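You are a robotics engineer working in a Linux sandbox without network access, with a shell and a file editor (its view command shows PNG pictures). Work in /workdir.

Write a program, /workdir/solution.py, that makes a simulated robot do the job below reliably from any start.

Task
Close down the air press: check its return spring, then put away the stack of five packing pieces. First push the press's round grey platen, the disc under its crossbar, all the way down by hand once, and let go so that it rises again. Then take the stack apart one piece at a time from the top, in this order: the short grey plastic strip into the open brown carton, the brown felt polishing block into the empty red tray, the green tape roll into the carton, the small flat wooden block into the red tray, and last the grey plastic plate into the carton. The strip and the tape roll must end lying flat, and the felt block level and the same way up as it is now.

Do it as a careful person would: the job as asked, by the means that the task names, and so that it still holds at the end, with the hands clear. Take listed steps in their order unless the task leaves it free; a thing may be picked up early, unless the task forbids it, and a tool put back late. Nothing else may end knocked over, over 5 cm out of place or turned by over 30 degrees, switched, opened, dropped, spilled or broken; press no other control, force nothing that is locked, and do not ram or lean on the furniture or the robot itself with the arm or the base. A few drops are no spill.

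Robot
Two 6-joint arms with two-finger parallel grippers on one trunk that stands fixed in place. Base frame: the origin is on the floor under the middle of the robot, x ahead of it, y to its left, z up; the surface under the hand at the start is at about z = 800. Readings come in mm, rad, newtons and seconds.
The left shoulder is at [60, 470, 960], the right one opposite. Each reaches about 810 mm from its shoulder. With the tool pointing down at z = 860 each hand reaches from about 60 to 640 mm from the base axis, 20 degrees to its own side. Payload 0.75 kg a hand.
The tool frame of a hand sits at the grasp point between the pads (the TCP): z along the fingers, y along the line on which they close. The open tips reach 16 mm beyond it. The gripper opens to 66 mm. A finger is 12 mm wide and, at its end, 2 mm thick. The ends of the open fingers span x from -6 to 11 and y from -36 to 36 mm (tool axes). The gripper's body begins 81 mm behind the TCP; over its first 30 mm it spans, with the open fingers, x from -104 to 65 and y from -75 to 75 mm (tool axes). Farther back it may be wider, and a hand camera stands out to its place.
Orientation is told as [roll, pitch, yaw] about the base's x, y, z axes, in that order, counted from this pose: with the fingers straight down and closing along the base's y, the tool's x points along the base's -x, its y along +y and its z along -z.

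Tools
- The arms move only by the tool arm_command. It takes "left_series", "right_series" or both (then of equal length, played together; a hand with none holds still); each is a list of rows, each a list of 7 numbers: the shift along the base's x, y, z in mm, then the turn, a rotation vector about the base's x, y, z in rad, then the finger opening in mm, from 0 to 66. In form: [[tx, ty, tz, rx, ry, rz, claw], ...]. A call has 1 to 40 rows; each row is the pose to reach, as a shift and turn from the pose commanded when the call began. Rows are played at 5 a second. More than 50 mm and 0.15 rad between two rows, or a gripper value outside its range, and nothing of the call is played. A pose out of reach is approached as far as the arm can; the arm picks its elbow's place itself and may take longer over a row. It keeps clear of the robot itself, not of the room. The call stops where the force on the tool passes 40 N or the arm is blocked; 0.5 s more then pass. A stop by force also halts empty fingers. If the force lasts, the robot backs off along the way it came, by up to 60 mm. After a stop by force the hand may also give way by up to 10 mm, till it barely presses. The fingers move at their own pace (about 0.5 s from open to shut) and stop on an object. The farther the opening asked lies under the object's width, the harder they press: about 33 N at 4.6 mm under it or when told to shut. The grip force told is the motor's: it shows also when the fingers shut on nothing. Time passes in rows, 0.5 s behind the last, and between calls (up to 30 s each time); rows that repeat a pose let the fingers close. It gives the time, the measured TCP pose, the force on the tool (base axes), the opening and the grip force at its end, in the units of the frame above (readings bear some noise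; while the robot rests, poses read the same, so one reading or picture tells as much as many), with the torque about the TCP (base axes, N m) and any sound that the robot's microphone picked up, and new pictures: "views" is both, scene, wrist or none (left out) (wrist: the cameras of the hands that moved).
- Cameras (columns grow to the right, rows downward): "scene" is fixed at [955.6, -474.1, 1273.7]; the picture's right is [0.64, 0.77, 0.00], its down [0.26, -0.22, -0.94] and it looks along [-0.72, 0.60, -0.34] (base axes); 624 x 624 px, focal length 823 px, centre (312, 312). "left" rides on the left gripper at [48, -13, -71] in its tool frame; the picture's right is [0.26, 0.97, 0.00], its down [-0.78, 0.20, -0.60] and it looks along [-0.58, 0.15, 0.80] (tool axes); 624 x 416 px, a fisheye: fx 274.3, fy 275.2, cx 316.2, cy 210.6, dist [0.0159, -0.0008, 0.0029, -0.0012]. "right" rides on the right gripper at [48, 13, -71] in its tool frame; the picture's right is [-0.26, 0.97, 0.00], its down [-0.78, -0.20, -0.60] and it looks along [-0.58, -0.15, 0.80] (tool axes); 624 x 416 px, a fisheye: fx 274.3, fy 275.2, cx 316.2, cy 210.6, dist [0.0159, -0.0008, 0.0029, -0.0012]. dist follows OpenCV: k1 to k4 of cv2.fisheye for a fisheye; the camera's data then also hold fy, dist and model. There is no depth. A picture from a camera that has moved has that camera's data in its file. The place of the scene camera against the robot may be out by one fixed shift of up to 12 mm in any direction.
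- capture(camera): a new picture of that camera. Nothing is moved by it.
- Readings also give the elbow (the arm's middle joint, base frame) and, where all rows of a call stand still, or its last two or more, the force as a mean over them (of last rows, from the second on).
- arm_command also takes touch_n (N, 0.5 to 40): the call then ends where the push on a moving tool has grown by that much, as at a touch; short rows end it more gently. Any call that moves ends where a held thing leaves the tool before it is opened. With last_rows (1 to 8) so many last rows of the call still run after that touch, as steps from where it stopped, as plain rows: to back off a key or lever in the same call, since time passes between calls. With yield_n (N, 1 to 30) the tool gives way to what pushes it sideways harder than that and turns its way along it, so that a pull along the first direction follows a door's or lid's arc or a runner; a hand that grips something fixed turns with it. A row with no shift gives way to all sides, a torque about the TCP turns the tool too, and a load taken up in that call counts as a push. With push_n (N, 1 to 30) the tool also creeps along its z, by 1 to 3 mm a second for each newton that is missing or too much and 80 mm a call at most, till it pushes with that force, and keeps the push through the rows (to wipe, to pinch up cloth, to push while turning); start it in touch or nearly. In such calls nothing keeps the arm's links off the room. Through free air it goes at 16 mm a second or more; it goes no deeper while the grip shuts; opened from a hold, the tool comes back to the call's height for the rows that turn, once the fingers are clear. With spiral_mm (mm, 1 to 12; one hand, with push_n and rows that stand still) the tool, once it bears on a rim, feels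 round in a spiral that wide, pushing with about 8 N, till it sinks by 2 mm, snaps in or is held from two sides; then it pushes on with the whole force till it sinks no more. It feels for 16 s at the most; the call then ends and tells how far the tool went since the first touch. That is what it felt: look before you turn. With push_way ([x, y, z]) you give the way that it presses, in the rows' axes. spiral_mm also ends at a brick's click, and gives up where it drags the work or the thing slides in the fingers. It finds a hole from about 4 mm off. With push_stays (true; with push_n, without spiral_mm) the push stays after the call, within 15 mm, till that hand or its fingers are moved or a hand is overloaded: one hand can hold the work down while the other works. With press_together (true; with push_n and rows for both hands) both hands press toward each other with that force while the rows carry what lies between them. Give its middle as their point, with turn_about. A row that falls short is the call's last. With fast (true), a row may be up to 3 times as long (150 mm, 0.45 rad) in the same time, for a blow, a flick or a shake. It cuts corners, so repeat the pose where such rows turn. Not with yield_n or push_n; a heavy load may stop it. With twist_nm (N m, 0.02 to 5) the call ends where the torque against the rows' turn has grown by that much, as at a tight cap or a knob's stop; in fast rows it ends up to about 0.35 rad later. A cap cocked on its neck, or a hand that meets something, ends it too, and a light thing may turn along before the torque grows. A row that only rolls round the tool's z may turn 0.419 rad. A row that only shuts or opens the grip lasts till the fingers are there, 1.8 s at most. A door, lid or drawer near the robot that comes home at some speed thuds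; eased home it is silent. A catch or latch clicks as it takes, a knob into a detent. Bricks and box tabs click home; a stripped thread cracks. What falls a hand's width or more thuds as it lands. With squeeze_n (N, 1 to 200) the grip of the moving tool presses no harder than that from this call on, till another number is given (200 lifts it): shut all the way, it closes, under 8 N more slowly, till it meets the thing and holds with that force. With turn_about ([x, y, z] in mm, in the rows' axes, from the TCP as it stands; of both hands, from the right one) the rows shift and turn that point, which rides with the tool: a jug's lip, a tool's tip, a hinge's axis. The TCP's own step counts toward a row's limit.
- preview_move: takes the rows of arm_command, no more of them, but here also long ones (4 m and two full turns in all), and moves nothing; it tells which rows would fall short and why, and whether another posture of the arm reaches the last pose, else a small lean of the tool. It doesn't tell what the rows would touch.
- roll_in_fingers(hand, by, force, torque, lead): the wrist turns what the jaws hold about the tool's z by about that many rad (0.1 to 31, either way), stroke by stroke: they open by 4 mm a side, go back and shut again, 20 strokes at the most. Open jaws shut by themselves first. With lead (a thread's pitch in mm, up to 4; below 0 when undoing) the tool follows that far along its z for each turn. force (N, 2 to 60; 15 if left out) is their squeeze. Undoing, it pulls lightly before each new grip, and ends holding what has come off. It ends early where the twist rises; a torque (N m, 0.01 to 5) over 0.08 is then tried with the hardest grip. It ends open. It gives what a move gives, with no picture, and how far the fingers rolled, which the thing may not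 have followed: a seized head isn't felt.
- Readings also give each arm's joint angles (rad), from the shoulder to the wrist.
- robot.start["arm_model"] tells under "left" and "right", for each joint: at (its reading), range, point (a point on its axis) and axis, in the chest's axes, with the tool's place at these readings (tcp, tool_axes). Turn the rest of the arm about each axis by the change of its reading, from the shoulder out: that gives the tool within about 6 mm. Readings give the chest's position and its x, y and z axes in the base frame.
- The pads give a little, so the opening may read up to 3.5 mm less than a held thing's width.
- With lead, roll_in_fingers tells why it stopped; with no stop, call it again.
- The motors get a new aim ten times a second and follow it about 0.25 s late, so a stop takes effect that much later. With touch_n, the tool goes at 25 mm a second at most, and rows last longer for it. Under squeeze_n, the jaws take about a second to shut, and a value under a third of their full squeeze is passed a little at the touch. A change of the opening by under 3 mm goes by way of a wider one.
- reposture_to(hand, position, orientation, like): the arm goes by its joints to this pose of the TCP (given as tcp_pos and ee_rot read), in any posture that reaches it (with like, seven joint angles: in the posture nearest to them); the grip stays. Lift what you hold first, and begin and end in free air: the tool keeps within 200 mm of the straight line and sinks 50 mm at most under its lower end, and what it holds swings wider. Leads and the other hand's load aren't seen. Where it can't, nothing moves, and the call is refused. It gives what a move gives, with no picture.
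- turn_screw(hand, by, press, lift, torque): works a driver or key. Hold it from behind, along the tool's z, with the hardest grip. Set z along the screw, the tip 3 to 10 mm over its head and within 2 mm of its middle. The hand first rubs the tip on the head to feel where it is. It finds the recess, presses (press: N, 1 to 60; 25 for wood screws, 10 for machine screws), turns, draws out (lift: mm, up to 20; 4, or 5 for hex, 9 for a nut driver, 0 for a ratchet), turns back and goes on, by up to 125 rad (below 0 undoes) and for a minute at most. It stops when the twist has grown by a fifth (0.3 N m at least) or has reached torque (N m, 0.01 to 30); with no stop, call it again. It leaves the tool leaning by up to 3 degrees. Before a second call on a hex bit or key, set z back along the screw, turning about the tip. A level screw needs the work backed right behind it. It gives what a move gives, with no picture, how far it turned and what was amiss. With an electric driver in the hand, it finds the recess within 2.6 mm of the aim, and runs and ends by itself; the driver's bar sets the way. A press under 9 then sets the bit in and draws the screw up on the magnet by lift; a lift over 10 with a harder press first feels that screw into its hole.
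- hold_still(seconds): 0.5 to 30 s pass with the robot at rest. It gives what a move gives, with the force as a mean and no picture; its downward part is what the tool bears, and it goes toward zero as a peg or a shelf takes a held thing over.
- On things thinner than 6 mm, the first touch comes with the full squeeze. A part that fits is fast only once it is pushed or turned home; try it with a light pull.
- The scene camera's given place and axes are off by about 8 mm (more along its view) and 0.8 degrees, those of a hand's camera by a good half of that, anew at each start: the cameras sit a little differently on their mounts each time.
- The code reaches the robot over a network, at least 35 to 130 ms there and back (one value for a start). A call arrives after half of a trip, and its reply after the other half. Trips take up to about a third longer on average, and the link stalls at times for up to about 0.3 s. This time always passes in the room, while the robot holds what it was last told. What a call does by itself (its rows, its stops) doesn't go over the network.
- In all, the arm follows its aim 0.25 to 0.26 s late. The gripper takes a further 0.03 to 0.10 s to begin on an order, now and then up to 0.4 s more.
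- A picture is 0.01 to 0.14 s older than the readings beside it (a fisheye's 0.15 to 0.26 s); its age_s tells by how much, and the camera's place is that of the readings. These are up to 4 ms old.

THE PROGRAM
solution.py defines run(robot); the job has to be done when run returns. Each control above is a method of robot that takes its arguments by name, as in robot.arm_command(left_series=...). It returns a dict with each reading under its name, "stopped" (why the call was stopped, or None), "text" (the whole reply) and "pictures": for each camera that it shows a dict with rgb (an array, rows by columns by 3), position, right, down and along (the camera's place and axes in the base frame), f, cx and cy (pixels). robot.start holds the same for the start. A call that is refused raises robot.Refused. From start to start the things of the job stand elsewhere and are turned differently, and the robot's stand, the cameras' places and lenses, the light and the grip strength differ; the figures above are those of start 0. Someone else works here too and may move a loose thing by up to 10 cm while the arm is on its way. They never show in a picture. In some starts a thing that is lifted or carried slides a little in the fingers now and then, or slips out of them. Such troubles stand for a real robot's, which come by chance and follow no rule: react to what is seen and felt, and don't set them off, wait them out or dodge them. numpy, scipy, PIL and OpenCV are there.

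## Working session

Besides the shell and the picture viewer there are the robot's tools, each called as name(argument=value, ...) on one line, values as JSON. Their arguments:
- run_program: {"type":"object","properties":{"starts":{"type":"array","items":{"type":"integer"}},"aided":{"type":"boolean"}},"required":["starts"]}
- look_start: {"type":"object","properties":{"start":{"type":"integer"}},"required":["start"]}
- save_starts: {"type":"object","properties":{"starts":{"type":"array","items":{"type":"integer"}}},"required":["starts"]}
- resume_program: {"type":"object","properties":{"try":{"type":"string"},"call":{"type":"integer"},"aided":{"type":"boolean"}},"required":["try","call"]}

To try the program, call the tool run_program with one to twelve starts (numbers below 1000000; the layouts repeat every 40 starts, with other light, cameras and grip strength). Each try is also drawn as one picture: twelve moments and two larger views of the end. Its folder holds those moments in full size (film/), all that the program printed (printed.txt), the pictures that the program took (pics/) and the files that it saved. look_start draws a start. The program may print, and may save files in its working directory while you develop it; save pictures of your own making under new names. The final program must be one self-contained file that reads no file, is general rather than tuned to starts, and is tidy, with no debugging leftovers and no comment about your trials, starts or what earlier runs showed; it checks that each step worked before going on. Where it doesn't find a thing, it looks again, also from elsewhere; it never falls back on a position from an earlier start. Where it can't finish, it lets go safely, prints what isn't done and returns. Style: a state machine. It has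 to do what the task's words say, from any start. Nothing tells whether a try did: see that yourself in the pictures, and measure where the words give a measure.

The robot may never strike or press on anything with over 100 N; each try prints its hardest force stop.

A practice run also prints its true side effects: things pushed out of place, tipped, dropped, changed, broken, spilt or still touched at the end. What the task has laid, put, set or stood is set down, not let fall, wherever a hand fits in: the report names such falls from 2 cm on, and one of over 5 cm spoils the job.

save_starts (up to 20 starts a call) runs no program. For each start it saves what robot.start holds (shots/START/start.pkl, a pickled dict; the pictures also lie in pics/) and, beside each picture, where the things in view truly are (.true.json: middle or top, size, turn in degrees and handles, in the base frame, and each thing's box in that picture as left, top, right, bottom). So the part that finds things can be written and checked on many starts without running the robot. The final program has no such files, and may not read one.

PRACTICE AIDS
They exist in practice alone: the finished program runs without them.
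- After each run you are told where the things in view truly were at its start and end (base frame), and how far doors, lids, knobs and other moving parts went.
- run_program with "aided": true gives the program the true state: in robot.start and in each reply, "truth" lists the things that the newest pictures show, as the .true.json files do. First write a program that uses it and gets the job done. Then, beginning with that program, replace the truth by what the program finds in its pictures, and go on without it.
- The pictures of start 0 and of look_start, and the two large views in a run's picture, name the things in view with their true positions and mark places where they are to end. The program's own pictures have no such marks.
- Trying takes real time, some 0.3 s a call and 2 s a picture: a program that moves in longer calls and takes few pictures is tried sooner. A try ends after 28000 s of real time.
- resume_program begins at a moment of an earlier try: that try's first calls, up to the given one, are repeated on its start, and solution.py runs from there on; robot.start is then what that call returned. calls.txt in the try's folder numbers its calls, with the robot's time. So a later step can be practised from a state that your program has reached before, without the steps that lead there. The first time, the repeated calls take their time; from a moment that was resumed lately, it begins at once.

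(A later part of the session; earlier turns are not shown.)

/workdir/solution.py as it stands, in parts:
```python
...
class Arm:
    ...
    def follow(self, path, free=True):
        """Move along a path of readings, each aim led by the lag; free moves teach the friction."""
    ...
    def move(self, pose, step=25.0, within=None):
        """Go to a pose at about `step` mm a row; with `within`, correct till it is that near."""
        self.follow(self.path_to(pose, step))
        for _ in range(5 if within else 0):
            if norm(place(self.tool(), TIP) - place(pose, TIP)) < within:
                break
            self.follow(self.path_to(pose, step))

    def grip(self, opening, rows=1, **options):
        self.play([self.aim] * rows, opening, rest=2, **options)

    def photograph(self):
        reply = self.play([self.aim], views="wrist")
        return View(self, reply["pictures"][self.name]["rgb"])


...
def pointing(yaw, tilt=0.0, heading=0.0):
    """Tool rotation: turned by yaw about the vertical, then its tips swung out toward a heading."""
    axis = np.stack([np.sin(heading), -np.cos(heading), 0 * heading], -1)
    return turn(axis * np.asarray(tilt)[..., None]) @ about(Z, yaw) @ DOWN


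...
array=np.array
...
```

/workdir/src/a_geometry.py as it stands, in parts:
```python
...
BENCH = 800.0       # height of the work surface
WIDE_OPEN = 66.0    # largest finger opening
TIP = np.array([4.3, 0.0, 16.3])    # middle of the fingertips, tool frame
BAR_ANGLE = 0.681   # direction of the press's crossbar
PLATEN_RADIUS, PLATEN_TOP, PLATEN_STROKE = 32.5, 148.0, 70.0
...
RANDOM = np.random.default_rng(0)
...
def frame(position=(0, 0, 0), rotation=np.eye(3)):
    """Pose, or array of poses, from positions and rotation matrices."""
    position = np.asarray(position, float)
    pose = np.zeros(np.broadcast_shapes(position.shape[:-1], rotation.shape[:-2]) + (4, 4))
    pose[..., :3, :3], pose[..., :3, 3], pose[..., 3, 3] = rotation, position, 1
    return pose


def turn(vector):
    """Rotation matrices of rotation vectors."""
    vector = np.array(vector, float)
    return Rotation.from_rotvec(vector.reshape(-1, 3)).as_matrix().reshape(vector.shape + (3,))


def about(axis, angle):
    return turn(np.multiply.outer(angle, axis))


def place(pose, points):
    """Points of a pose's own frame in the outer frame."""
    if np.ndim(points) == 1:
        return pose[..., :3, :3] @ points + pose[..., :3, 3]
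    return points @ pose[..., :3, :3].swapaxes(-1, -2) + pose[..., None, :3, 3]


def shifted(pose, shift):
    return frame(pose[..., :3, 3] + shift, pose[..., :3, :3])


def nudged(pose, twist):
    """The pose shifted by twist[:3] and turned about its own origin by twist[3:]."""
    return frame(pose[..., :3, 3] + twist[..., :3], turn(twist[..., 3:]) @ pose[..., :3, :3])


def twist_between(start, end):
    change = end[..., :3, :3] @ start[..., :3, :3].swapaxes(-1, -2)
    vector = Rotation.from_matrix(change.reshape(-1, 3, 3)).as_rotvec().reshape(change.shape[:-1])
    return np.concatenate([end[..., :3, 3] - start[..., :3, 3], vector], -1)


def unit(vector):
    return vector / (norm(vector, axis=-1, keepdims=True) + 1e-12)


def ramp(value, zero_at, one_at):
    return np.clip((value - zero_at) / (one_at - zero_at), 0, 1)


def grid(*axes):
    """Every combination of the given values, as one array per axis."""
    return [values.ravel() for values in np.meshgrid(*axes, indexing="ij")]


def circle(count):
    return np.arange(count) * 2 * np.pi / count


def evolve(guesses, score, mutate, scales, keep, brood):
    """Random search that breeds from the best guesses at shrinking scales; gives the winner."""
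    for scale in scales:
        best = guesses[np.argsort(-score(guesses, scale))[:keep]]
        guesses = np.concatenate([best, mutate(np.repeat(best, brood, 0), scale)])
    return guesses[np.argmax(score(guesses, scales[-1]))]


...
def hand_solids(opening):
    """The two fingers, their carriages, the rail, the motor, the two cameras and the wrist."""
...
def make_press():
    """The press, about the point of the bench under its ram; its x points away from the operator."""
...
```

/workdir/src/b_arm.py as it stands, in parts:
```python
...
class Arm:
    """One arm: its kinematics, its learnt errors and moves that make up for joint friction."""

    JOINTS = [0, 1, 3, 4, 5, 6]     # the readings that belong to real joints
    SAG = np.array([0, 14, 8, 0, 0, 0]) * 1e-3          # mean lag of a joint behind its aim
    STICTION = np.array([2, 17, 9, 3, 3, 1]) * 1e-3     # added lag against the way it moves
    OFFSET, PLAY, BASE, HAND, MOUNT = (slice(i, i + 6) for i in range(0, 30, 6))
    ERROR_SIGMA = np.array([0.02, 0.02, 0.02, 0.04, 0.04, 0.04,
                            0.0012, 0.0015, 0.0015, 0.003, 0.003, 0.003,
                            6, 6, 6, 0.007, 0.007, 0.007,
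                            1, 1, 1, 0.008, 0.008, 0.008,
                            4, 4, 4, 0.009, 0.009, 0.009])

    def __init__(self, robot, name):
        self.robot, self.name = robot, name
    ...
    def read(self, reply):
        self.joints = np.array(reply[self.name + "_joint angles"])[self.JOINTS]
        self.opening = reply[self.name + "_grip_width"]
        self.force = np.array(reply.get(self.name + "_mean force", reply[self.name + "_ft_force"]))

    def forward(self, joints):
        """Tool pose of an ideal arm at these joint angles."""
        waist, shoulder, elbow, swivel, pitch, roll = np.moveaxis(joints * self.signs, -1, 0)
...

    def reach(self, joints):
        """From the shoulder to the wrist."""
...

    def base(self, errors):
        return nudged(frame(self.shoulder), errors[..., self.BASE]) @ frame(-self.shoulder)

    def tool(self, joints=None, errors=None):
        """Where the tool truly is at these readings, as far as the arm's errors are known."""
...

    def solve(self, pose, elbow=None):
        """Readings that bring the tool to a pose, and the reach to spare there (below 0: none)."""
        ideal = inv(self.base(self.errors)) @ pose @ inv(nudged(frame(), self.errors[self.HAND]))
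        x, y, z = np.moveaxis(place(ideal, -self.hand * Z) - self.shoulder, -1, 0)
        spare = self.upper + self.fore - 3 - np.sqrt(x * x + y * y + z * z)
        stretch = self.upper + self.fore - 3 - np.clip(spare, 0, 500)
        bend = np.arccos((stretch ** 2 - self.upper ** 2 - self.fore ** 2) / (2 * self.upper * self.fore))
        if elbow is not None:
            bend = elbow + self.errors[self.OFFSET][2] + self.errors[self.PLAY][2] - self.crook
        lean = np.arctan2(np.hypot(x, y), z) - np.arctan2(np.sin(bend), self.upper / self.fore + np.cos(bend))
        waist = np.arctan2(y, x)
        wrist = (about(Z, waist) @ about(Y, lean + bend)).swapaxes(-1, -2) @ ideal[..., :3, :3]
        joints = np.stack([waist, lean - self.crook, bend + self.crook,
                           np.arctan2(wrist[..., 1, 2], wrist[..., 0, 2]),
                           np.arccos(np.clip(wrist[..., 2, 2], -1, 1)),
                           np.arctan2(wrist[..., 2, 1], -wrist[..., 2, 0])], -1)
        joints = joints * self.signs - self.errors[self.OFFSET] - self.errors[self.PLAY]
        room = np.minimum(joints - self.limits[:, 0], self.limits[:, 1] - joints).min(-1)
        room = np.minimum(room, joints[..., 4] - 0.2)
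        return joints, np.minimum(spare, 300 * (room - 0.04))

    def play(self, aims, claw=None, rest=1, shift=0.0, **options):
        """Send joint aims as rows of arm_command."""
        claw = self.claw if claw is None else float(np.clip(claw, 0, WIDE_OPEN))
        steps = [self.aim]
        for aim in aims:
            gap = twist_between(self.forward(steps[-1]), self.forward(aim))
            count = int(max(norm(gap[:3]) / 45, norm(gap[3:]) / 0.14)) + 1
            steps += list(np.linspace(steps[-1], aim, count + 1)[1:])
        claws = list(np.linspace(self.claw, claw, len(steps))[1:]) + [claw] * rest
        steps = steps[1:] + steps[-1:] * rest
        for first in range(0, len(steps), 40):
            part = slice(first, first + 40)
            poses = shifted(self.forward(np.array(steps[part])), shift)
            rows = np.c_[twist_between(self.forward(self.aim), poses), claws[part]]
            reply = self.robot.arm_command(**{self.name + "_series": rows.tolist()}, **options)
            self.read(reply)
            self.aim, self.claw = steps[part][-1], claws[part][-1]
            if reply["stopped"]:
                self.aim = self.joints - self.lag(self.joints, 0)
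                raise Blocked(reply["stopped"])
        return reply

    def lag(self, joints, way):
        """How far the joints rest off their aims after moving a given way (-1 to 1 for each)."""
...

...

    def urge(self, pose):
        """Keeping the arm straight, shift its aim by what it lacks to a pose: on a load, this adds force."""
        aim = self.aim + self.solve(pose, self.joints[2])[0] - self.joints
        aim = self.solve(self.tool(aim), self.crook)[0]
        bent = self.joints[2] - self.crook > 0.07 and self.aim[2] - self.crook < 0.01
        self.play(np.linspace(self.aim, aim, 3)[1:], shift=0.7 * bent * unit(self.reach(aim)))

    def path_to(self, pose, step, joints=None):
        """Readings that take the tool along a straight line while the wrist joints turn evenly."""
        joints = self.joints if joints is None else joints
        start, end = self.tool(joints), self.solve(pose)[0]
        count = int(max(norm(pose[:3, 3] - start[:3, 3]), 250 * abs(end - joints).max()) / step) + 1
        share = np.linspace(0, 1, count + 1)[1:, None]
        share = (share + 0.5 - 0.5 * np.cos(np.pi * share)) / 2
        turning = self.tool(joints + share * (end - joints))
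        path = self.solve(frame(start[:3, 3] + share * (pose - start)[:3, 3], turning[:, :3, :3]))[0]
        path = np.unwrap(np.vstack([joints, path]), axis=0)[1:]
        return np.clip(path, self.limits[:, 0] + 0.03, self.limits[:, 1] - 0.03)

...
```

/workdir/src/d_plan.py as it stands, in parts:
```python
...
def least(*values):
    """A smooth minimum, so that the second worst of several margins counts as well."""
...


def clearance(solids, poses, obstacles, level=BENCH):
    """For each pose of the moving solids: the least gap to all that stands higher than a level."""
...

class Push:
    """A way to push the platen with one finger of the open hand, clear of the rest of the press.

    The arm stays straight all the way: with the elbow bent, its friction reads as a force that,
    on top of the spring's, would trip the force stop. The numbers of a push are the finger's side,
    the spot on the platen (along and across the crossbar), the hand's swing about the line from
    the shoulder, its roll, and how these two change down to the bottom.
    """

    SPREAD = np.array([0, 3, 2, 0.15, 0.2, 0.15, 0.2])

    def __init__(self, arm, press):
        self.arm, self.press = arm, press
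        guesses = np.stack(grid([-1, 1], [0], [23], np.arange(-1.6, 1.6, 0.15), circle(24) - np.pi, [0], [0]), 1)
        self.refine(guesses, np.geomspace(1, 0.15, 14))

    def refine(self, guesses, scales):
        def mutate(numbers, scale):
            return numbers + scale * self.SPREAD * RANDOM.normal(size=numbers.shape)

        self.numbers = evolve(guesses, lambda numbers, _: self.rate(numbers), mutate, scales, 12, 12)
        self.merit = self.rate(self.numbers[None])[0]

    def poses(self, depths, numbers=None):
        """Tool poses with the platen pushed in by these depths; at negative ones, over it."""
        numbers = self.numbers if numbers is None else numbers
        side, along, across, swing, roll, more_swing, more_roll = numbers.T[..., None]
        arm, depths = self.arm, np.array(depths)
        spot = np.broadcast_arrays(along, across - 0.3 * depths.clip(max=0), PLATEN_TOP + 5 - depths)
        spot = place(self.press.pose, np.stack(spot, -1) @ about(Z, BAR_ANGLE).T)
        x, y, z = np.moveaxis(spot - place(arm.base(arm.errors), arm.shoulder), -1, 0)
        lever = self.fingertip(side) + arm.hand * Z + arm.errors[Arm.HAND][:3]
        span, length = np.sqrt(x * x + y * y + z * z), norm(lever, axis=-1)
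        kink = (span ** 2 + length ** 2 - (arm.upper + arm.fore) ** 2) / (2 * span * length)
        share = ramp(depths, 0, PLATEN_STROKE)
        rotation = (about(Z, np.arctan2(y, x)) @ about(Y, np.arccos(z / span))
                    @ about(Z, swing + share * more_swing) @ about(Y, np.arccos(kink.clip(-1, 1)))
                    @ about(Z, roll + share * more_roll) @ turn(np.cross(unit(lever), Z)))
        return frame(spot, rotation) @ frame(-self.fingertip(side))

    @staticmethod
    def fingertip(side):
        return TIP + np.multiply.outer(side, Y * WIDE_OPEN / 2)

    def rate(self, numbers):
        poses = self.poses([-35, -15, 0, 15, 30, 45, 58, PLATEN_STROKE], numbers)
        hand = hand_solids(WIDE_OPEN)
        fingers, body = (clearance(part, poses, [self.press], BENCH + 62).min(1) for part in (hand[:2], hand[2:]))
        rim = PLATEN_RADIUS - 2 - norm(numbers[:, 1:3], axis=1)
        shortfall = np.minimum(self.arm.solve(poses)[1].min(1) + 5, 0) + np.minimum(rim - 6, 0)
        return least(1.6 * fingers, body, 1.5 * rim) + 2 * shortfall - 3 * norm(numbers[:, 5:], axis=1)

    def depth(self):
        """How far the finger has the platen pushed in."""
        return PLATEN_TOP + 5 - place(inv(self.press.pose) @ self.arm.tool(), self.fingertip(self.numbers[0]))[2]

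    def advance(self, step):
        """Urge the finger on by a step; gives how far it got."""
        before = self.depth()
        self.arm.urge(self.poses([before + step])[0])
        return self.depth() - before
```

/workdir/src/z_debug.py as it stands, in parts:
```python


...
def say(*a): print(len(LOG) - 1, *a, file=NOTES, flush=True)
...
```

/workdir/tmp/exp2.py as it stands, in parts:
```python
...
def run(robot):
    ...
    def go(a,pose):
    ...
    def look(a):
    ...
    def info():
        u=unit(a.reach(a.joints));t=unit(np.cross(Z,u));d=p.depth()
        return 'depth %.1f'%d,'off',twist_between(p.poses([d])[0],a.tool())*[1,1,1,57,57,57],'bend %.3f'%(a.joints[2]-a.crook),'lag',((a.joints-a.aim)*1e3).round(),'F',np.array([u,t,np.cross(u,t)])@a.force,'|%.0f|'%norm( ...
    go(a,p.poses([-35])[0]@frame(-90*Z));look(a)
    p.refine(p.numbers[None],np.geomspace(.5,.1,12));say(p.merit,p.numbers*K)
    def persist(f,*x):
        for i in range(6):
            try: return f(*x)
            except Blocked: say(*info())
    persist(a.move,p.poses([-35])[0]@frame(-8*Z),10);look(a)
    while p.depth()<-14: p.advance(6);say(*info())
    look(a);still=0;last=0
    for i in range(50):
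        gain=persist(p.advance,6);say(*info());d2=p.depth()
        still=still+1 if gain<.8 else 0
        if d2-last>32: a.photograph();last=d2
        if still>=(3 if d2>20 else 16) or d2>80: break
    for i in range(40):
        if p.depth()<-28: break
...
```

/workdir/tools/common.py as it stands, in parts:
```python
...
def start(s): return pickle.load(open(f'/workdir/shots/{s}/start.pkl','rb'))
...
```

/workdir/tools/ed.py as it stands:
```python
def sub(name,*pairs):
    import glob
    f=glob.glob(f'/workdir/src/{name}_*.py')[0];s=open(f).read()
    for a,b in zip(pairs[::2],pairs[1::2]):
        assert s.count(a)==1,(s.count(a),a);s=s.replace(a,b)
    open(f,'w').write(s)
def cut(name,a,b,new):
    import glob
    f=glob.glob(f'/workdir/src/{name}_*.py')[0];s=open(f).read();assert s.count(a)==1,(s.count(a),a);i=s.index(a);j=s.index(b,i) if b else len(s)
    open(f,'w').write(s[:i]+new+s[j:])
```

View /workdir/runs/012_start9/film.png

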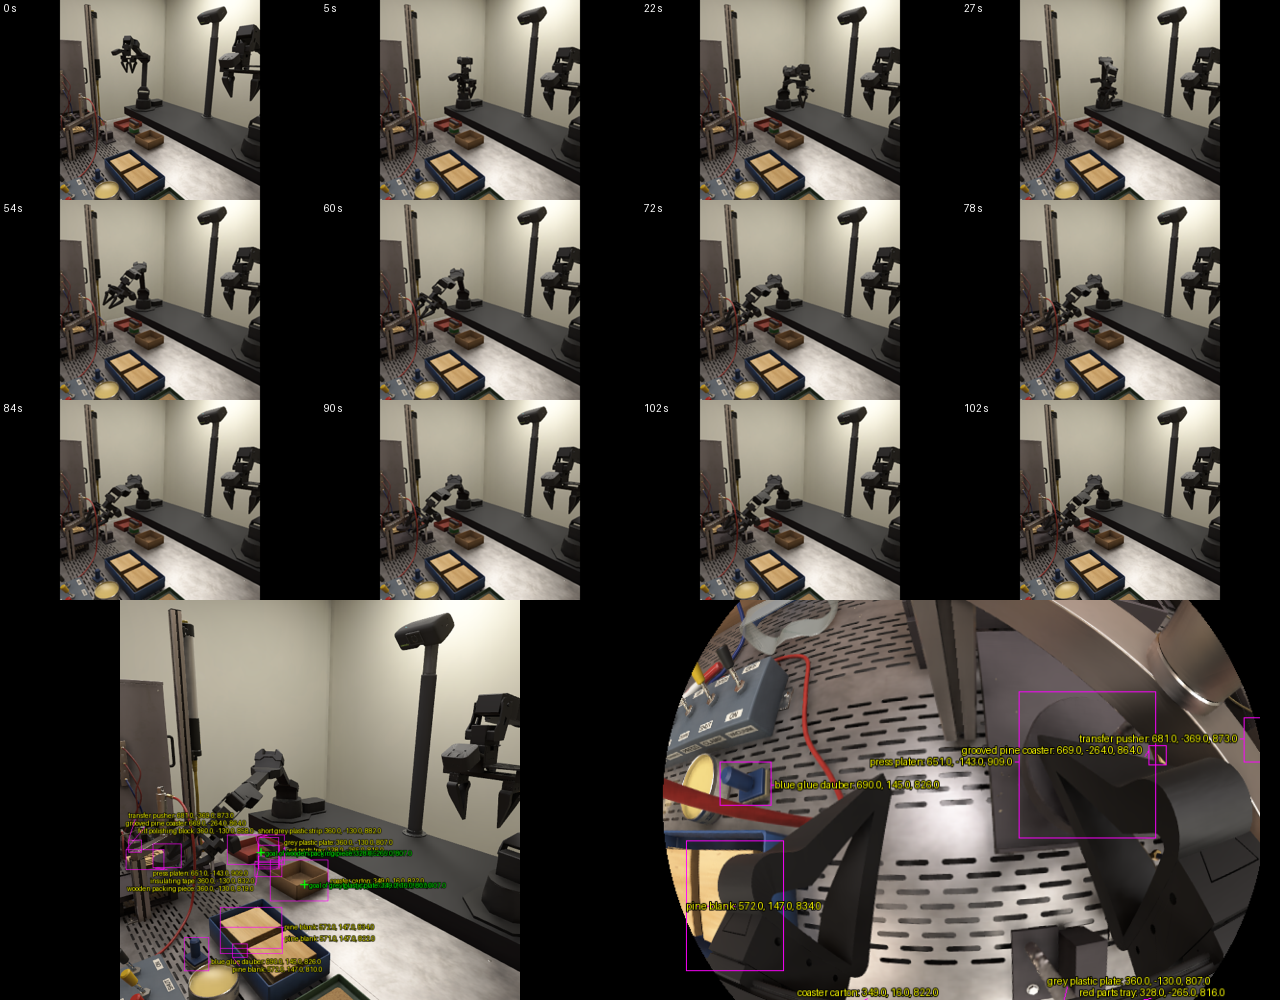

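```bash
cd /workdir && cat > tools/fitk.py <<'E'
exec(open('/workdir/tools/dev.py').read())
np.set_printoptions(precision=2)
for run in sys.argv[1:]:
  L=pickle.load(open(f'runs/{run}/log.pkl','rb'))
  for h in('right','left'):
    a=Arm(types.SimpleNamespace(start=L[0]),h);cmd=a.forward(a.aim);D=[];T=[]
    for i,r in enumerate(L[1:],1):
        if h+'_series' not in r['args']: continue
        if r['stopped']: break
        cmd=nudged(cmd,np.array(r['args'][h+'_series'][-1][:6]));a.read(r);q=a.joints;P=a.forward(q)
        J=twist_between(P,a.forward(q+1e-5*np.eye(6)))/1e-5;tau=J[:,:3]@a.force/1e3+J[:,3:]@np.array(r[h+'_ft_torque'])
        if q[2]-a.crook<.35: continue
        D.append((q-a.solve(cmd)[0]+np.pi)%(2*np.pi)-np.pi);T.append(tau)
    if len(D)<12: continue
    D,T=np.array(D),np.array(T);print(run,h,len(D))
    for j in range(6):
        p=np.polyfit(D[:,j],T[:,j],1);print('  ',j,'K %.1f zero at %.4f res %.2f range %.1f..%.1f'%(p[0],-p[1]/p[0],(T[:,j]-np.polyval(p,D[:,j])).std(),T[:,j].min(),T[:,j].max()))
print([k for k in L[-1]])
E
python tools/fitk.py 007_start3 007_start9 006_start4
```

```text
007_start3 right 22
   0 K -85.4 zero at -0.0071 res 2.15 range -4.7..5.1
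   1 K 35.7 zero at 0.0011 res 1.71 range -3.6..4.5
   2 K 255.7 zero at 0.0085 res 2.96 range -5.2..6.6
   3 K 22.6 zero at -0.0045 res 0.28 range -0.7..0.7
   4 K 60.5 zero at -0.0216 res 3.11 range -4.4..5.7
   5 K -0.4 zero at -0.0250 res 0.08 range -0.2..0.1
007_start9 right 18
   0 K -120.3 zero at -0.0099 res 1.55 range -3.4..1.5
   1 K -89.8 zero at 0.0281 res 0.79 range -0.7..4.7
   2 K 315.3 zero at 0.0094 res 2.06 range -6.0..7.8
   3 K 50.6 zero at -0.0016 res 0.39 range -0.3..1.0
   4 K -374.5 zero at 0.0052 res 2.30 range -3.9..6.6
   5 K 5.0 zero at -0.0006 res 0.05 range -0.1..0.1
006_start4 right 48
   0 K 63.9 zero at -0.0002 res 0.41 range -1.1..0.6
   1 K 42.2 zero at 0.0032 res 1.49 range -2.3..4.1
   2 K 381.0 zero at 0.0065 res 1.87 range -5.2..5.8
   3 K 10.4 zero at -0.0025 res 0.15 range -0.2..0.4
   4 K -79.7 zero at 0.0047 res 2.07 range -3.2..3.1
   5 K 3.4 zero at -0.0021 res 0.06 range -0.1..0.1
['stopped', 'text', 'time', 'left_tcp_pos', 'left_ee_rot', 'left_ft_force', 'left_ft_torque', 'left_grip_width', 'left_finger_force', 'left_joint angles', 'left_elbow', 'right_tcp_pos', 'right_ee_rot', 'right_ft_force', 'right_ft_torque', 'right_grip_width', 'right_finger_force', 'right_joint angles', 'right_elbow', "right joints allow a turn about the tool's z of", 'chest position', 'chest axes', 'truth', 'pictures', 'call', 'args']
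```

```bash
cd /workdir && cat > tools/fitk.py <<'E'
exec(open('/workdir/tools/dev.py').read())
np.set_printoptions(precision=2)
for run in sys.argv[1:]:
  L=pickle.load(open(f'runs/{run}/log.pkl','rb'))
  for h in('right','left'):
    a=Arm(types.SimpleNamespace(start=L[0]),h);cmd=a.forward(a.aim);D=[];T=[]
    for i,r in enumerate(L[1:],1):
        if h+'_series' not in r['args']: continue
        if r['stopped']: break
        cmd=nudged(cmd,np.array(r['args'][h+'_series'][-1][:6]));a.read(r);q=a.joints;W=frame(-a.hand*Z);P=a.forward(q)
        J=twist_between(P@W,a.forward(q+1e-5*np.eye(6))@W)/1e-5;M=np.array(r[h+'_ft_torque']);tau=J[:,:3]@a.force/1e3+J[:,3:]@M
        J=twist_between(P,a.forward(q+1e-5*np.eye(6)))/1e-5
        d=(q-a.solve(cmd)[0]+np.pi)%(2*np.pi)-np.pi
        if P[0,3]>600 and P[2,3]<960: print(i,'z %.0f'%P[2,3],'F',a.force,'M',M,'lag',(d*1e3).round(),'tau20',J[:,2]*.02)
        if q[2]-a.crook<.5: continue
        D.append(d);T.append(tau)
    if len(D)<8: continue
    D,T=np.array(D),np.array(T);print(run,h,len(D))
    for j in range(6):
        p=np.polyfit(T[:,j],D[:,j],1);print('  ',j,'K %.1f zero at %.4f res %.4f range %.1f..%.1f'%(1/p[0],p[1],(D[:,j]-np.polyval(p,T[:,j])).std(),T[:,j].min(),T[:,j].max()))
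E
python tools/fitk.py 007_start3 007_start9 006_start4 011_start9
```

```text
47 z 960 F [15.5 21.1 22.9] M [-0.72 -0.17 -0.19] lag [ 17. -54. -13. -41. -23. -15.] tau20 [  0.   -15.    -9.13  -1.73  -2.29   0.  ]
48 z 956 F [16.3 19.9 22.6] M [-0.9  -0.24 -0.18] lag [ 17. -61.   1. -53. -31. -11.] tau20 [  0.   -15.    -9.13  -1.7   -2.29   0.  ]
49 z 956 F [-20.3 -15.1  20.1] M [-0.41 -1.06 -0.03] lag [ 16. -68.  -0. -44. -27. -10.] tau20 [  0.   -15.01  -9.13  -1.67  -2.35   0.  ]
50 z 956 F [-10.1  -3.7  24.6] M [-0.68 -0.22 -0.52] lag [ 14. -71.  -9. -33. -20. -14.] tau20 [  0.   -15.01  -9.13  -1.67  -2.36   0.  ]
51 z 949 F [10.2 15.3 26.8] M [-0.78  0.13 -0.31] lag [ 15. -73.  -1. -39. -27. -20.] tau20 [  0.   -15.01  -9.12  -1.67  -2.3    0.  ]
52 z 949 F [ 9.02 14.55 26.33] M [-0.79  0.14 -0.3 ] lag [ 15. -73.  -1. -41. -27. -20.] tau20 [  0.   -15.01  -9.12  -1.67  -2.3    0.  ]
53 z 948 F [ 5.  10.8 27.8] M [-0.87  0.05 -0.26] lag [ 18. -76.  -2. -47. -25. -20.] tau20 [  0.   -15.02  -9.12  -1.66  -2.32   0.  ]
54 z 945 F [-22.3 -14.3  23.3] M [-0.95 -0.99 -0.42] lag [ 18. -81.   4. -52. -25. -19.] tau20 [  0.   -15.01  -9.12  -1.65  -2.31   0.  ]
007_start3 right 12
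   0 K 131.2 zero at 0.0017 res 0.0019 range -0.8..0.4
   1 K 189.6 zero at 0.0140 res 0.0054 range -3.1..3.8
   2 K 214.0 zero at 0.0103 res 0.0055 range -1.8..2.0
   3 K 28.6 zero at -0.0026 res 0.0032 range -0.1..0.1
   4 K 18.4 zero at -0.0138 res 0.0056 range 0.2..0.4
   5 K -30.5 zero at 0.0065 res 0.0039 range -0.0..0.1
19 z 959 F [-25.5 -22.7  -3.6] M [-0.2   0.09 -0.17] lag [ 3. -5. 37.  3. -4.  8.] tau20 [  0.   -13.42  -7.82  -2.09  -1.57   0.  ]
20 z 954 F [-25.4 -23.1  -1.1] M [ 0.1  -0.21  0.06] lag [ 5. -2. 22.  3. -2.  3.] tau20 [  0.   -13.56  -7.85  -2.09  -1.64  -0.  ]
21 z 955 F [-8.6 -5.7  3.8] M [-0.13 -0.36  0.13] lag [  7.  -4.  19.  -8. -13.  -0.] tau20 [  0.   -13.56  -7.88  -2.11  -1.63   0.  ]
22 z 954 F [-18.9 -16.2   1.7] M [-0.05 -0.34  0.26] lag [ 10.   0.   4. -10. -12. -11.] tau20 [  0.   -13.55  -7.85  -2.09  -1.63   0.  ]
23 z 954 F [21.  23.6 15.3] M [-0.47  0.2  -0.14] lag [ 11.  -2.  -0. -14. -13. -18.] tau20 [  0.   -13.54  -7.85  -2.1   -1.62   0.  ]
24 z 954 F [23.9 24.5 14.8] M [-0.53  0.2   0.  ] lag [ 12. -12.  12. -23. -25. -17.] tau20 [  0.   -13.53  -7.86  -2.1   -1.61   0.  ]
25 z 955 F [-17.3 -13.5   4.4] M [-0.18 -0.56  0.43] lag [ 12. -17.   9. -15. -21. -19.] tau20 [  0.   -13.52  -7.84  -2.07  -1.62   0.  ]
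26 z 955 F [ 6.3  7.8 15.1] M [-0.39  0.11  0.06] lag [ 11. -23.   5.  -9. -15. -20.] tau20 [  0.   -13.52  -7.84  -2.07  -1.62   0.  ]
27 z 955 F [ 6.7 10.2 16. ] M [-0.44 -0.13 -0.04] lag [ 13. -31.  14. -21. -19. -10.] tau20 [  0.   -13.51  -7.84  -2.12  -1.6    0.  ]
28 z 955 F [ 6.49 10.32 16.67] M [-0.39 -0.05 -0.04] lag [ 13. -31.  14. -21. -19. -10.] tau20 [  0.   -13.51  -7.84  -2.12  -1.6    0.  ]
29 z 954 F [14.2 19.7 21.8] M [-0.79  0.02 -0.34] lag [ 16. -42.  27. -32. -26.  -0.] tau20 [  0.   -13.51  -7.84  -2.12  -1.6    0.  ]
30 z 955 F [-18.  -11.4  13.3] M [-0.49 -0.44  0.04] lag [ 17. -52.  34. -34. -28.  -5.] tau20 [  0.   -13.51  -7.84  -2.09  -1.61   0.  ]
31 z 954 F [-21.5 -13.7  14.3] M [-0.44 -0.54  0.05] lag [ 16. -55.  30. -29. -23.  -9.] tau20 [  0.   -13.52  -7.83  -2.08  -1.61   0.  ]
32 z 954 F [-28.4 -19.2  15.2] M [-0.55 -0.52 -0.03] lag [ 16. -53.   9. -24. -11. -18.] tau20 [  0.   -13.53  -7.83  -2.08  -1.63   0.  ]
33 z 953 F [-3.7  3.7 24.7] M [-0.67  0.09 -0.44] lag [ 15. -53.   2. -21.  -7. -12.] tau20 [  0.   -13.53  -7.84  -2.08  -1.62   0.  ]
34 z 952 F [ 2.7 11.4 28.8] M [-0.8   0.21 -0.52] lag [ 15. -57.  -1. -23.  -5.  -8.] tau20 [  0.   -13.52  -7.83  -2.09  -1.6    0.  ]
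35 z 951 F [-0.8  9.1 29.4] M [-0.79  0.17 -0.61] lag [ 17. -65.   3. -26.  -7.  -5.] tau20 [  0.   -13.53  -7.84  -2.09  -1.6    0.  ]
007_start9 right 13
   0 K 96.9 zero at -0.0006 res 0.0025 range -0.5..0.5
   1 K 151.1 zero at 0.0149 res 0.0027 range -2.7..3.4
   2 K 155.6 zero at 0.0119 res 0.0078 range -2.0..2.3
   3 K 36.1 zero at 0.0015 res 0.0028 range -0.2..0.2
   4 K 55.8 zero at -0.0016 res 0.0060 range -0.4..0.4
   5 K 11.9 zero at -0.0007 res 0.0035 range -0.1..0.1
006_start4 right 48
   0 K 217.4 zero at -0.0004 res 0.0026 range -0.6..0.6
   1 K 160.3 zero at 0.0127 res 0.0040 range -2.6..3.2
   2 K 229.4 zero at 0.0063 res 0.0038 range -2.0..2.7
   3 K 108.3 zero at 0.0002 res 0.0034 range -0.2..0.2
   4 K 72.5 zero at 0.0018 res 0.0041 range -0.5..0.5
   5 K 43.4 zero at -0.0013 res 0.0052 range -0.1..0.1
18 z 947 F [ 8.  11.3 -5.4] M [-0.06  0.3  -0.23] lag [   4.  119. -137.   26.   42.  -56.] tau20 [  0.   -13.28  -7.28  -3.02  -1.13   0.  ]
19 z 945 F [ 9.5  11.63 -4.53] M [-0.07  0.27 -0.31] lag [   4.  119. -131.   25.   42.  -56.] tau20 [  0.   -13.27  -7.27  -3.02  -1.11   0.  ]
20 z 949 F [-2.3 -3.4 -3. ] M [ 0.02 -0.28  0.24] lag [   4.   97. -112.   18.   34.  -52.] tau20 [  0.   -13.3   -7.32  -2.97  -1.15   0.  ]
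21 z 945 F [ 9.8 10.2 -0.3] M [-0.18  0.29 -0.27] lag [   1.  101. -126.   13.   39.  -51.] tau20 [  0.   -13.26  -7.26  -3.02  -1.1    0.  ]
22 z 955 F [-6.3 -6.2  4.5] M [ 0.05 -0.25  0.17] lag [   2.   94. -159.   17.   48.  -70.] tau20 [  0.   -13.3   -7.31  -2.95  -1.25   0.  ]
23 z 939 F [8.4 9.6 0.3] M [-0.33  0.17 -0.2 ] lag [  -0.   99. -137.   13.   36.  -61.] tau20 [  0.   -13.27  -7.25  -3.02  -1.08   0.  ]
25 z 944 F [-6.4 -9.3  3.8] M [-0.06 -0.27  0.3 ] lag [  -2.   72. -131.    3.   32.  -58.] tau20 [  0.   -13.27  -7.26  -3.02  -1.1    0.  ]
26 z 946 F [1.9 4.4 9. ] M [-0.74 -0.09 -0.34] lag [   5.   57. -114.  -17.   30.  -61.] tau20 [  0.   -13.27  -7.28  -3.    -1.11   0.  ]
27 z 946 F [-4.4 -1.4  9.6] M [-0.63 -0.18 -0.07] lag [   7.   42. -102.  -18.   23.  -63.] tau20 [  0.   -13.29  -7.31  -2.97  -1.12   0.  ]
28 z 947 F [-9.8 -5.4 12.7] M [-0.35 -0.49 -0.03] lag [   9.   58. -156.   -8.   48.  -72.] tau20 [  0.   -13.26  -7.25  -2.96  -1.18   0.  ]
29 z 946 F [ 4.4  9.  15.7] M [-0.51  0.2  -0.45] lag [  11.   33. -119.  -15.   29.  -59.] tau20 [  0.   -13.31  -7.32  -2.97  -1.14   0.  ]
30 z 945 F [-8.5 -5.7 16.7] M [-0.51 -0.57  0.18] lag [  14.   33. -133.  -20.   29.  -71.] tau20 [  0.   -13.3   -7.3   -2.97  -1.16   0.  ]
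31 z 946 F [-9.3 -6.8 16.2] M [-0.59 -0.55  0.33] lag [  17.   17. -116.  -28.   18.  -73.] tau20 [  0.   -13.3   -7.31  -2.97  -1.14   0.  ]
32 z 946 F [ 4.6 10.9 21.3] M [-1.06 -0.07 -0.37] lag [  19.   16. -128.  -32.   17.  -81.] tau20 [  0.   -13.3   -7.3   -2.97  -1.15   0.  ]
33 z 946 F [ 4.6  8.8 21.6] M [-0.89 -0.03  0.  ] lag [  21.    4. -119.  -38.    8.  -84.] tau20 [  0.   -13.3   -7.31  -2.97  -1.14   0.  ]
34 z 943 F [ 8.8 13.9 22.6] M [-1.16  0.1  -0.03] lag [ 22. -12. -93. -44.  -8. -80.] tau20 [  0.   -13.3   -7.32  -2.97  -1.1    0.  ]
35 z 939 F [-4.5 -1.8 21.4] M [-0.94 -0.6   0.61] lag [ 22. -11. -97. -44. -10. -83.] tau20 [  0.   -13.3   -7.32  -2.93  -1.11   0.  ]
36 z 937 F [-3.9 -1.3 21.5] M [-1.22 -0.42  0.26] lag [ 24. -14. -98. -57.  -9. -91.] tau20 [  0.   -13.3   -7.31  -2.91  -1.12   0.  ]
37 z 937 F [-7.  -5.  23.5] M [-0.92 -0.73  0.6 ] lag [  25.   -8. -128.  -51.    6. -102.] tau20 [  0.   -13.3   -7.3   -2.84  -1.18   0.  ]
38 z 936 F [ 1.   5.  26.2] M [-1.22  0.02 -0.05] lag [  25.  -14. -128.  -52.   11.  -99.] tau20 [  0.   -13.3   -7.3   -2.84  -1.17   0.  ]
39 z 933 F [ 1.9  7.9 28.5] M [-1.37 -0.19 -0.21] lag [  27.  -24. -114.  -62.    8.  -85.] tau20 [  0.   -13.31  -7.32  -2.84  -1.15   0.  ]
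40 z 920 F [-8.5 -3.6 23.2] M [-0.91 -0.67  0.45] lag [ 25. -37. -67. -58. -14. -67.] tau20 [  0.   -13.33  -7.35  -2.76  -1.1    0.  ]
41 z 920 F [-9.  -3.4 23.2] M [-0.93 -0.6   0.37] lag [  36.  -31.  -67. -117.   -9.  -81.] tau20 [  0.   -13.33  -7.35  -2.76  -1.1    0.  ]
42 z 914 F [11.2 15.6 26.1] M [-1.43 -0.17 -0.05] lag [  36.  -37.  -49. -123.  -17.  -82.] tau20 [ -0.   -13.37  -7.4   -2.6   -1.15   0.  ]
43 z 914 F [ 7.76 13.45 25.84] M [-1.47 -0.18 -0.11] lag [  36.  -38.  -49. -123.  -17.  -80.] tau20 [  0.   -13.37  -7.4   -2.6   -1.16   0.  ]
44 z 912 F [ 9.1 13.1 26.9] M [-1.45 -0.2  -0.07] lag [  37.  -36.  -56. -128.  -15.  -82.] tau20 [  0.   -13.39  -7.42  -2.51  -1.2    0.  ]
45 z 909 F [-4.2 -1.1 25.3] M [-1.45 -0.25  0.02] lag [  34.  -33.  -69. -124.  -11.  -85.] tau20 [  0.   -13.41  -7.43  -2.43  -1.24   0.  ]
46 z 907 F [10.2 11.9 28.4] M [-1.44 -0.16  0.02] lag [  33.  -46.  -51. -129.  -19.  -81.] tau20 [  0.   -13.42  -7.45  -2.38  -1.25   0.  ]
47 z 906 F [ 6.2  9.9 28.3] M [-1.48 -0.21  0.03] lag [  35.  -52.  -51. -142.  -20.  -80.] tau20 [  0.   -13.42  -7.45  -2.37  -1.25   0.  ]
48 z 902 F [16.2 19.6 29.6] M [-1.46 -0.22 -0.03] lag [  32.  -64.  -32. -142.  -33.  -75.] tau20 [  0.   -13.43  -7.47  -2.32  -1.26   0.  ]
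011_start9 right 8
   0 K 60.2 zero at 0.0011 res 0.0021 range -0.4..0.3
   1 K 149.7 zero at 0.0152 res 0.0027 range -2.0..3.4
   2 K 218.9 zero at 0.0067 res 0.0018 range -2.0..2.3
   3 K 62.0 zero at -0.0007 res 0.0018 range -0.2..0.2
   4 K 119.3 zero at 0.0030 res 0.0025 range -0.4..0.4
   5 K 14.1 zero at -0.0002 res 0.0025 range -0.1..0.1
```

```bash
cd /workdir && PYTHONPATH=tools python - <<'E'
from ed import *
sub('b','''    OFFSET, PLAY, BASE''','''    STIFFNESS = np.array([100, 180, 215, 45, 60, 18]) * 1e3     # N mm per rad
    OFFSET, PLAY, BASE''',
'def solve(self, pose, elbow=None):','def solve(self, pose):',
'''        if elbow is not None:
            bend = elbow + self.errors[self.OFFSET][2] + self.errors[self.PLAY][2] - self.crook
''','',
'rest=1, shift=0.0, **options','rest=1, **options',
'''            poses = shifted(self.forward(np.array(steps[part])), shift)
            rows = np.c_[twist_between(self.forward(self.aim), poses), claws[part]]
''','''            rows = np.c_[twist_between(self.forward(self.aim), self.forward(np.array(steps[part]))), claws[part]]
''',
'''    def base(self, errors):''','''    def bend(self):
        """How far the elbow truly is from straight."""
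        return (self.joints + self.errors[self.OFFSET] + self.errors[self.PLAY])[2] - self.crook

    def base(self, errors):''')
cut('b','    def urge(','    def path_to(','''    def burden(self):
        """The upward force on the tool, less what the elbow's friction feigns along the arm."""
        along = unit(self.reach(self.joints))
        across = Z - along[2] * along
        return self.force @ across / across[2]

    def strain(self, point, burden, reading):
        """How far the joints are off their aims at a force reading, if a point of the tool bears on something."""
        poses = self.forward(self.joints + 1e-5 * np.eye(7, 6, -1))
        borne = max(0, burden - 6) * Z     # the rest is friction
        work = place(poses, point) @ borne + place(poses, -self.hand * Z) @ (reading - borne)
        return (work[1:] - work[0]) / 1e-5 / self.STIFFNESS

    def lean(self, pose, point, burden):
        """Aim at a pose while bearing straight down with a point of the tool."""
        goal = self.solve(pose)[0]
        felt = self.joints - self.lag(self.joints, 0) - self.strain(point, self.burden(), self.force)
        self.aim = np.r_[felt[:3], self.aim[3:]]
        way = np.clip((goal - self.joints) / 0.002, -1, 1) * (1, 0, 0, 1, 1, 1)
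        self.play([goal - self.lag(goal, way) - self.strain(point, burden, burden * Z)], rest=2)

''')
cut('d','class Push:','','''class Push:
    """A way to push the platen with one finger of the open hand, clear of the rest of the press.

    The elbow keeps its bend all the way: this near to full reach, its friction would read as a
    force that, on top of the spring's, trips the force stop. The numbers of a push are the
    finger's side, the spot on the platen (along and across the crossbar), the hand's swing about
    the line from the shoulder, its roll, how these two change down to the bottom, and that bend.
    """

    SPREAD = np.array([0, 3, 2, 0.15, 0.2, 0.15, 0.2, 0.08])
    LEAST_BEND = 0.36

    def __init__(self, arm, press):
        self.arm, self.press = arm, press
        guesses = grid([-1, 1], [0], [23], np.arange(-1.6, 1.6, 0.15), circle(24) - np.pi, [0], [0], [0.4, 0.6])
        self.refine(np.stack(guesses, 1), np.geomspace(1, 0.15, 14))

    def refine(self, guesses, scales):
        def mutate(numbers, scale):
            return numbers + scale * self.SPREAD * RANDOM.normal(size=numbers.shape)

        self.numbers = evolve(guesses, lambda numbers, _: self.rate(numbers), mutate, scales, 12, 12)
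        self.merit = self.rate(self.numbers[None])[0]

    def poses(self, depths, numbers=None):
        """Tool poses with the platen pushed in by these depths; at negative ones, over it."""
        numbers = self.numbers if numbers is None else numbers
        side, along, across, swing, roll, more_swing, more_roll, bend = numbers.T[..., None]
        arm, depths = self.arm, np.array(depths)
        spot = np.broadcast_arrays(along, across - 0.3 * depths.clip(max=0), PLATEN_TOP + 5 - depths)
        spot = place(self.press.pose, np.stack(spot, -1) @ about(Z, BAR_ANGLE).T)
        x, y, z = np.moveaxis(spot - place(arm.base(arm.errors), arm.shoulder), -1, 0)
        lever = place(nudged(frame(), arm.errors[Arm.HAND]), self.fingertip(side)) + arm.hand * Z
        lever = lever @ turn(arm.errors[Arm.HAND][3:])
        span, length = np.sqrt(x * x + y * y + z * z), norm(lever, axis=-1)
        stretch = abs(arm.upper + arm.fore * np.exp(1j * bend))
        kink = (span ** 2 + length ** 2 - stretch ** 2) / (2 * span * length)
        share = ramp(depths, 0, PLATEN_STROKE)
        rotation = (about(Z, np.arctan2(y, x)) @ about(Y, np.arccos(z / span))
                    @ about(Z, swing + share * more_swing) @ about(Y, np.arccos(kink.clip(-1, 1)))
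                    @ about(Z, roll + share * more_roll) @ turn(np.cross(unit(lever), Z)))
        return frame(spot, rotation) @ frame(-self.fingertip(side))

    @staticmethod
    def fingertip(side):
        return TIP + np.multiply.outer(side, Y * WIDE_OPEN / 2)

    def rate(self, numbers):
        poses = self.poses([-35, -15, 0, 15, 30, 45, 58, PLATEN_STROKE], numbers)
        hand = hand_solids(WIDE_OPEN)
        fingers, body = (clearance(part, poses, [self.press], BENCH + 62).min(1) for part in (hand[:2], hand[2:]))
        rim = PLATEN_RADIUS - 2 - norm(numbers[:, 1:3], axis=1)
        joints, spare = self.arm.solve(poses)
        stoop = self.arm.limits[1, 1] - 0.14 - joints[:, -1, 1]     # the shoulder's aim runs well ahead
        shortfall = np.minimum([spare.min(1), rim - 6, 100 * stoop, 100 * (numbers[:, 7] - self.LEAST_BEND)], 0)
        return least(1.6 * fingers, body, 1.5 * rim) + 2 * shortfall.sum(0) - 3 * norm(numbers[:, 5:7], axis=1)

    def depth(self):
        """How far the finger has the platen pushed in."""
        return PLATEN_TOP + 5 - place(inv(self.press.pose) @ self.arm.tool(), self.fingertip(self.numbers[0]))[2]

    def advance(self, step):
        """Urge the finger on by a step; gives how far it got."""
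        arm, before = self.arm, self.depth()
        pose = self.poses([before + step / 2], np.r_[self.numbers[:-1], arm.bend()])[0]
        arm.lean(pose, self.fingertip(self.numbers[0]), arm.burden() + step / 6)
        return self.depth() - before
''')
E
cat > tools/t9.py <<'E'
exec(open('/workdir/tools/dev.py').read())
for hnd,xy in [('left',(651,-43)),('right',(651,-43)),('left',(651,-93)),('right',(651,-93)),('right',(651,-143)),('right',(701,-143)),('right',(701,-93)),('right',(751,-193))]:
    a=Arm(types.SimpleNamespace(start=start(0)),hnd);press=make_press();press.pose=frame(xy+(800,));t0=time.time()
    if len(sys.argv)>1: press.body=[b for i,b in enumerate(press.body) if str(i) not in sys.argv[1:]]
    p=Push(a,press);P=p.poses([0,35,70]);z=P[:,:3,2]
    w=sorted((round(clearance([h],P,[types.SimpleNamespace(pose=press.pose,body=[b])],862).min(),1),i,j) for i,h in enumerate(hand_solids(66)) for j,b in enumerate(press.body))[:4]
    print(hnd,xy,'%.1f'%p.merit,p.numbers[:3],np.degrees(p.numbers[3:]).round(),'tilt',np.degrees(np.arccos(-z[::2,2])).round(),'head',np.degrees(np.arctan2(z[::2,1],z[::2,0])).round(),[tuple(map(float,x)) for x in w],'%.0fs'%(time.time()-t0),flush=True)
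E
python tools/t9.py > tmp/o1 & python tools/t9.py 5 6 7 8 9 10 11 > tmp/o2; wait; cat tmp/o1; echo; cat tmp/o2
```

```text
left (651, -43) 5.0 [-1.   2.1 23.5] [ 33. -52.  -6.  -6.  26.] tilt [62. 54.] head [-10. -13.] [(5.6, 4.0, 5.0), (6.0, 2.0, 5.0), (7.5, 6.0, 5.0), (8.5, 2.0, 6.0)] 3s
right (651, -43) -5.1 [ 1.   7.3 22.5] [ -34. -117.    7.   -4.   22.] tilt [58. 51.] head [20. 25.] [(-6.9, 1.0, 0.0), (-4.6, 4.0, 0.0), (-3.5, 4.0, 1.0), (-2.9, 4.0, 6.0)] 4s
left (651, -93) -10.2 [-1.   2.6 24.5] [ 43.  41. -15.  -6.  25.] tilt [84. 77.] head [-30. -32.] [(4.3, 0.0, 5.0), (4.6, 1.0, 4.0), (8.7, 6.0, 11.0), (8.9, 1.0, 0.0)] 3s
right (651, -93) 5.2 [-1.   7.6 22.9] [-41.  67.   0.  -4.  23.] tilt [57. 52.] head [5. 4.] [(5.1, 0.0, 0.0), (5.7, 4.0, 6.0), (5.9, 4.0, 5.0), (6.5, 6.0, 5.0)] 4s
right (651, -143) 9.4 [ 1.  -4.6 22.8] [ -40. -151.    3.   -2.   21.] tilt [42. 36.] head [-10. -11.] [(9.1, 1.0, 4.0), (10.6, 4.0, 5.0), (10.8, 1.0, 0.0), (10.9, 7.0, 5.0)] 3s
right (701, -143) 4.2 [-1.   9.  22.5] [-46.  55.   8.   2.  22.] tilt [61. 53.] head [2. 6.] [(4.9, 4.0, 6.0), (5.0, 4.0, 5.0), (5.1, 6.0, 5.0), (5.6, 6.0, 6.0)] 3s
right (701, -93) -4.7 [ -1.  -10.9  21. ] [-58.  56.  21.  -4.  26.] tilt [68. 54.] head [ 3. 12.] [(-3.6, 6.0, 5.0), (-3.1, 4.0, 5.0), (-2.7, 6.0, 6.0), (-1.3, 4.0, 0.0)] 3s
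right (751, -193) -0.7 [-1.  -1.2 24.3] [-34.  50.   0.   0.  23.] tilt [58. 54.] head [6. 6.] [(-0.7, 4.0, 6.0), (-0.5, 6.0, 5.0), (-0.4, 4.0, 5.0), (3.2, 6.0, 6.0)] 3s

left (651, -43) 14.3 [-1.  -1.3 20.2] [ 29. -65.   3.   4.  29.] tilt [59. 57.] head [-15. -13.] [(9.9, 0.0, 0.0), (10.1, 0.0, 4.0), (23.6, 4.0, 0.0), (23.7, 2.0, 0.0)] 2s
right (651, -43) 11.6 [-1.  -3.6 21.6] [-63. 144.   0.   1.  33.] tilt [80. 76.] head [0. 0.] [(8.0, 0.0, 0.0), (11.3, 1.0, 0.0), (12.4, 1.0, 4.0), (13.7, 0.0, 4.0)] 2s
left (651, -93) -1.4 [-1.  -2.2 24.4] [21. 20.  2. -2. 29.] tilt [80. 78.] head [-31. -32.] [(11.7, 0.0, 0.0), (13.3, 0.0, 4.0), (17.9, 1.0, 0.0), (30.0, 0.0, 1.0)] 1s
right (651, -93) 14.1 [-1.  -1.1 19.9] [-62.  47.   5.   3.  28.] tilt [65. 59.] head [-5. -3.] [(9.7, 0.0, 0.0), (9.7, 0.0, 4.0), (17.5, 4.0, 0.0), (19.6, 2.0, 0.0)] 2s
right (651, -143) 14.2 [-1.  -0.6 20. ] [-65.  46.   7.   6.  33.] tilt [66. 58.] head [-15. -13.] [(9.9, 0.0, 0.0), (10.9, 0.0, 4.0), (23.4, 4.0, 0.0), (23.5, 2.0, 0.0)] 2s
right (701, -143) 14.1 [-1.  -1.1 20.2] [-58.  53.   2.   1.  31.] tilt [67. 61.] head [-3. -3.] [(9.7, 0.0, 0.0), (10.3, 0.0, 4.0), (18.0, 2.0, 0.0), (18.4, 4.0, 0.0)] 2s
right (701, -93) 11.4 [-1.  -3.8 21.4] [-58. 141.   1.  -1.  32.] tilt [79. 74.] head [-1. -0.] [(7.8, 0.0, 0.0), (9.7, 1.0, 0.0), (10.1, 1.0, 4.0), (14.2, 7.0, 0.0)] 2s
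right (751, -193) 13.6 [-1.  -2.5 20.3] [-61.  52.   6.   8.  31.] tilt [71. 65.] head [-3. -1.] [(10.1, 0.0, 0.0), (11.3, 0.0, 4.0), (16.7, 4.0, 0.0), (20.5, 2.0, 0.0)] 2s
```

```bash
cd /workdir && python - <<'E'
s=open('tmp/exp2.py').read()
s=s.replace("'bend %.3f'%(a.joints[2]-a.crook)","'bend %.3f'%a.bend()")
i=s.index("    while p.depth()<-14")
s=s[:i]+'''    for i in range(12):
        if p.depth()>-14: break
        persist(p.advance,7);say(*info())
    look(a);last=0
    for i in range(70):
        gain=persist(p.advance,5);say(*info());d2=p.depth()
        if a.burden()>33 or d2>80: break
    a.photograph()
    for i in range(40):
        if p.depth()<-28: break
        persist(p.advance,-10);say(*info())
    look(a);persist(a.move,p.poses([-35])[0]@frame(-90*Z),10);look(a)
    for spot,way in (((-110.8,16.4,105),X),((-110,-40,108),X)):
        P=frame(place(press.pose,np.array(spot)),pointing(np.pi/2,.5,.6))@frame(-TIP)
        go(a,shifted(P,-40*way+60*Z));a.grip(0);a.move(shifted(P,-40*way),10,2)
        for d in range(-30,31,10):
            try: a.follow(a.path_to(shifted(P,d*way),5),False)
            except Blocked: pass
            say('probe',d,(a.tool()-P)[:3,3],a.force)
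        a.photograph()
        a.move(shifted(P,-40*way),10);a.move(shifted(P,-40*way+60*Z),10)
'''
open('tmp/exp6.py','w').write(s)
E
cat src/[a-y]_*.py tmp/exp6.py src/z_debug.py > solution.py
```

```text
(no output)
```

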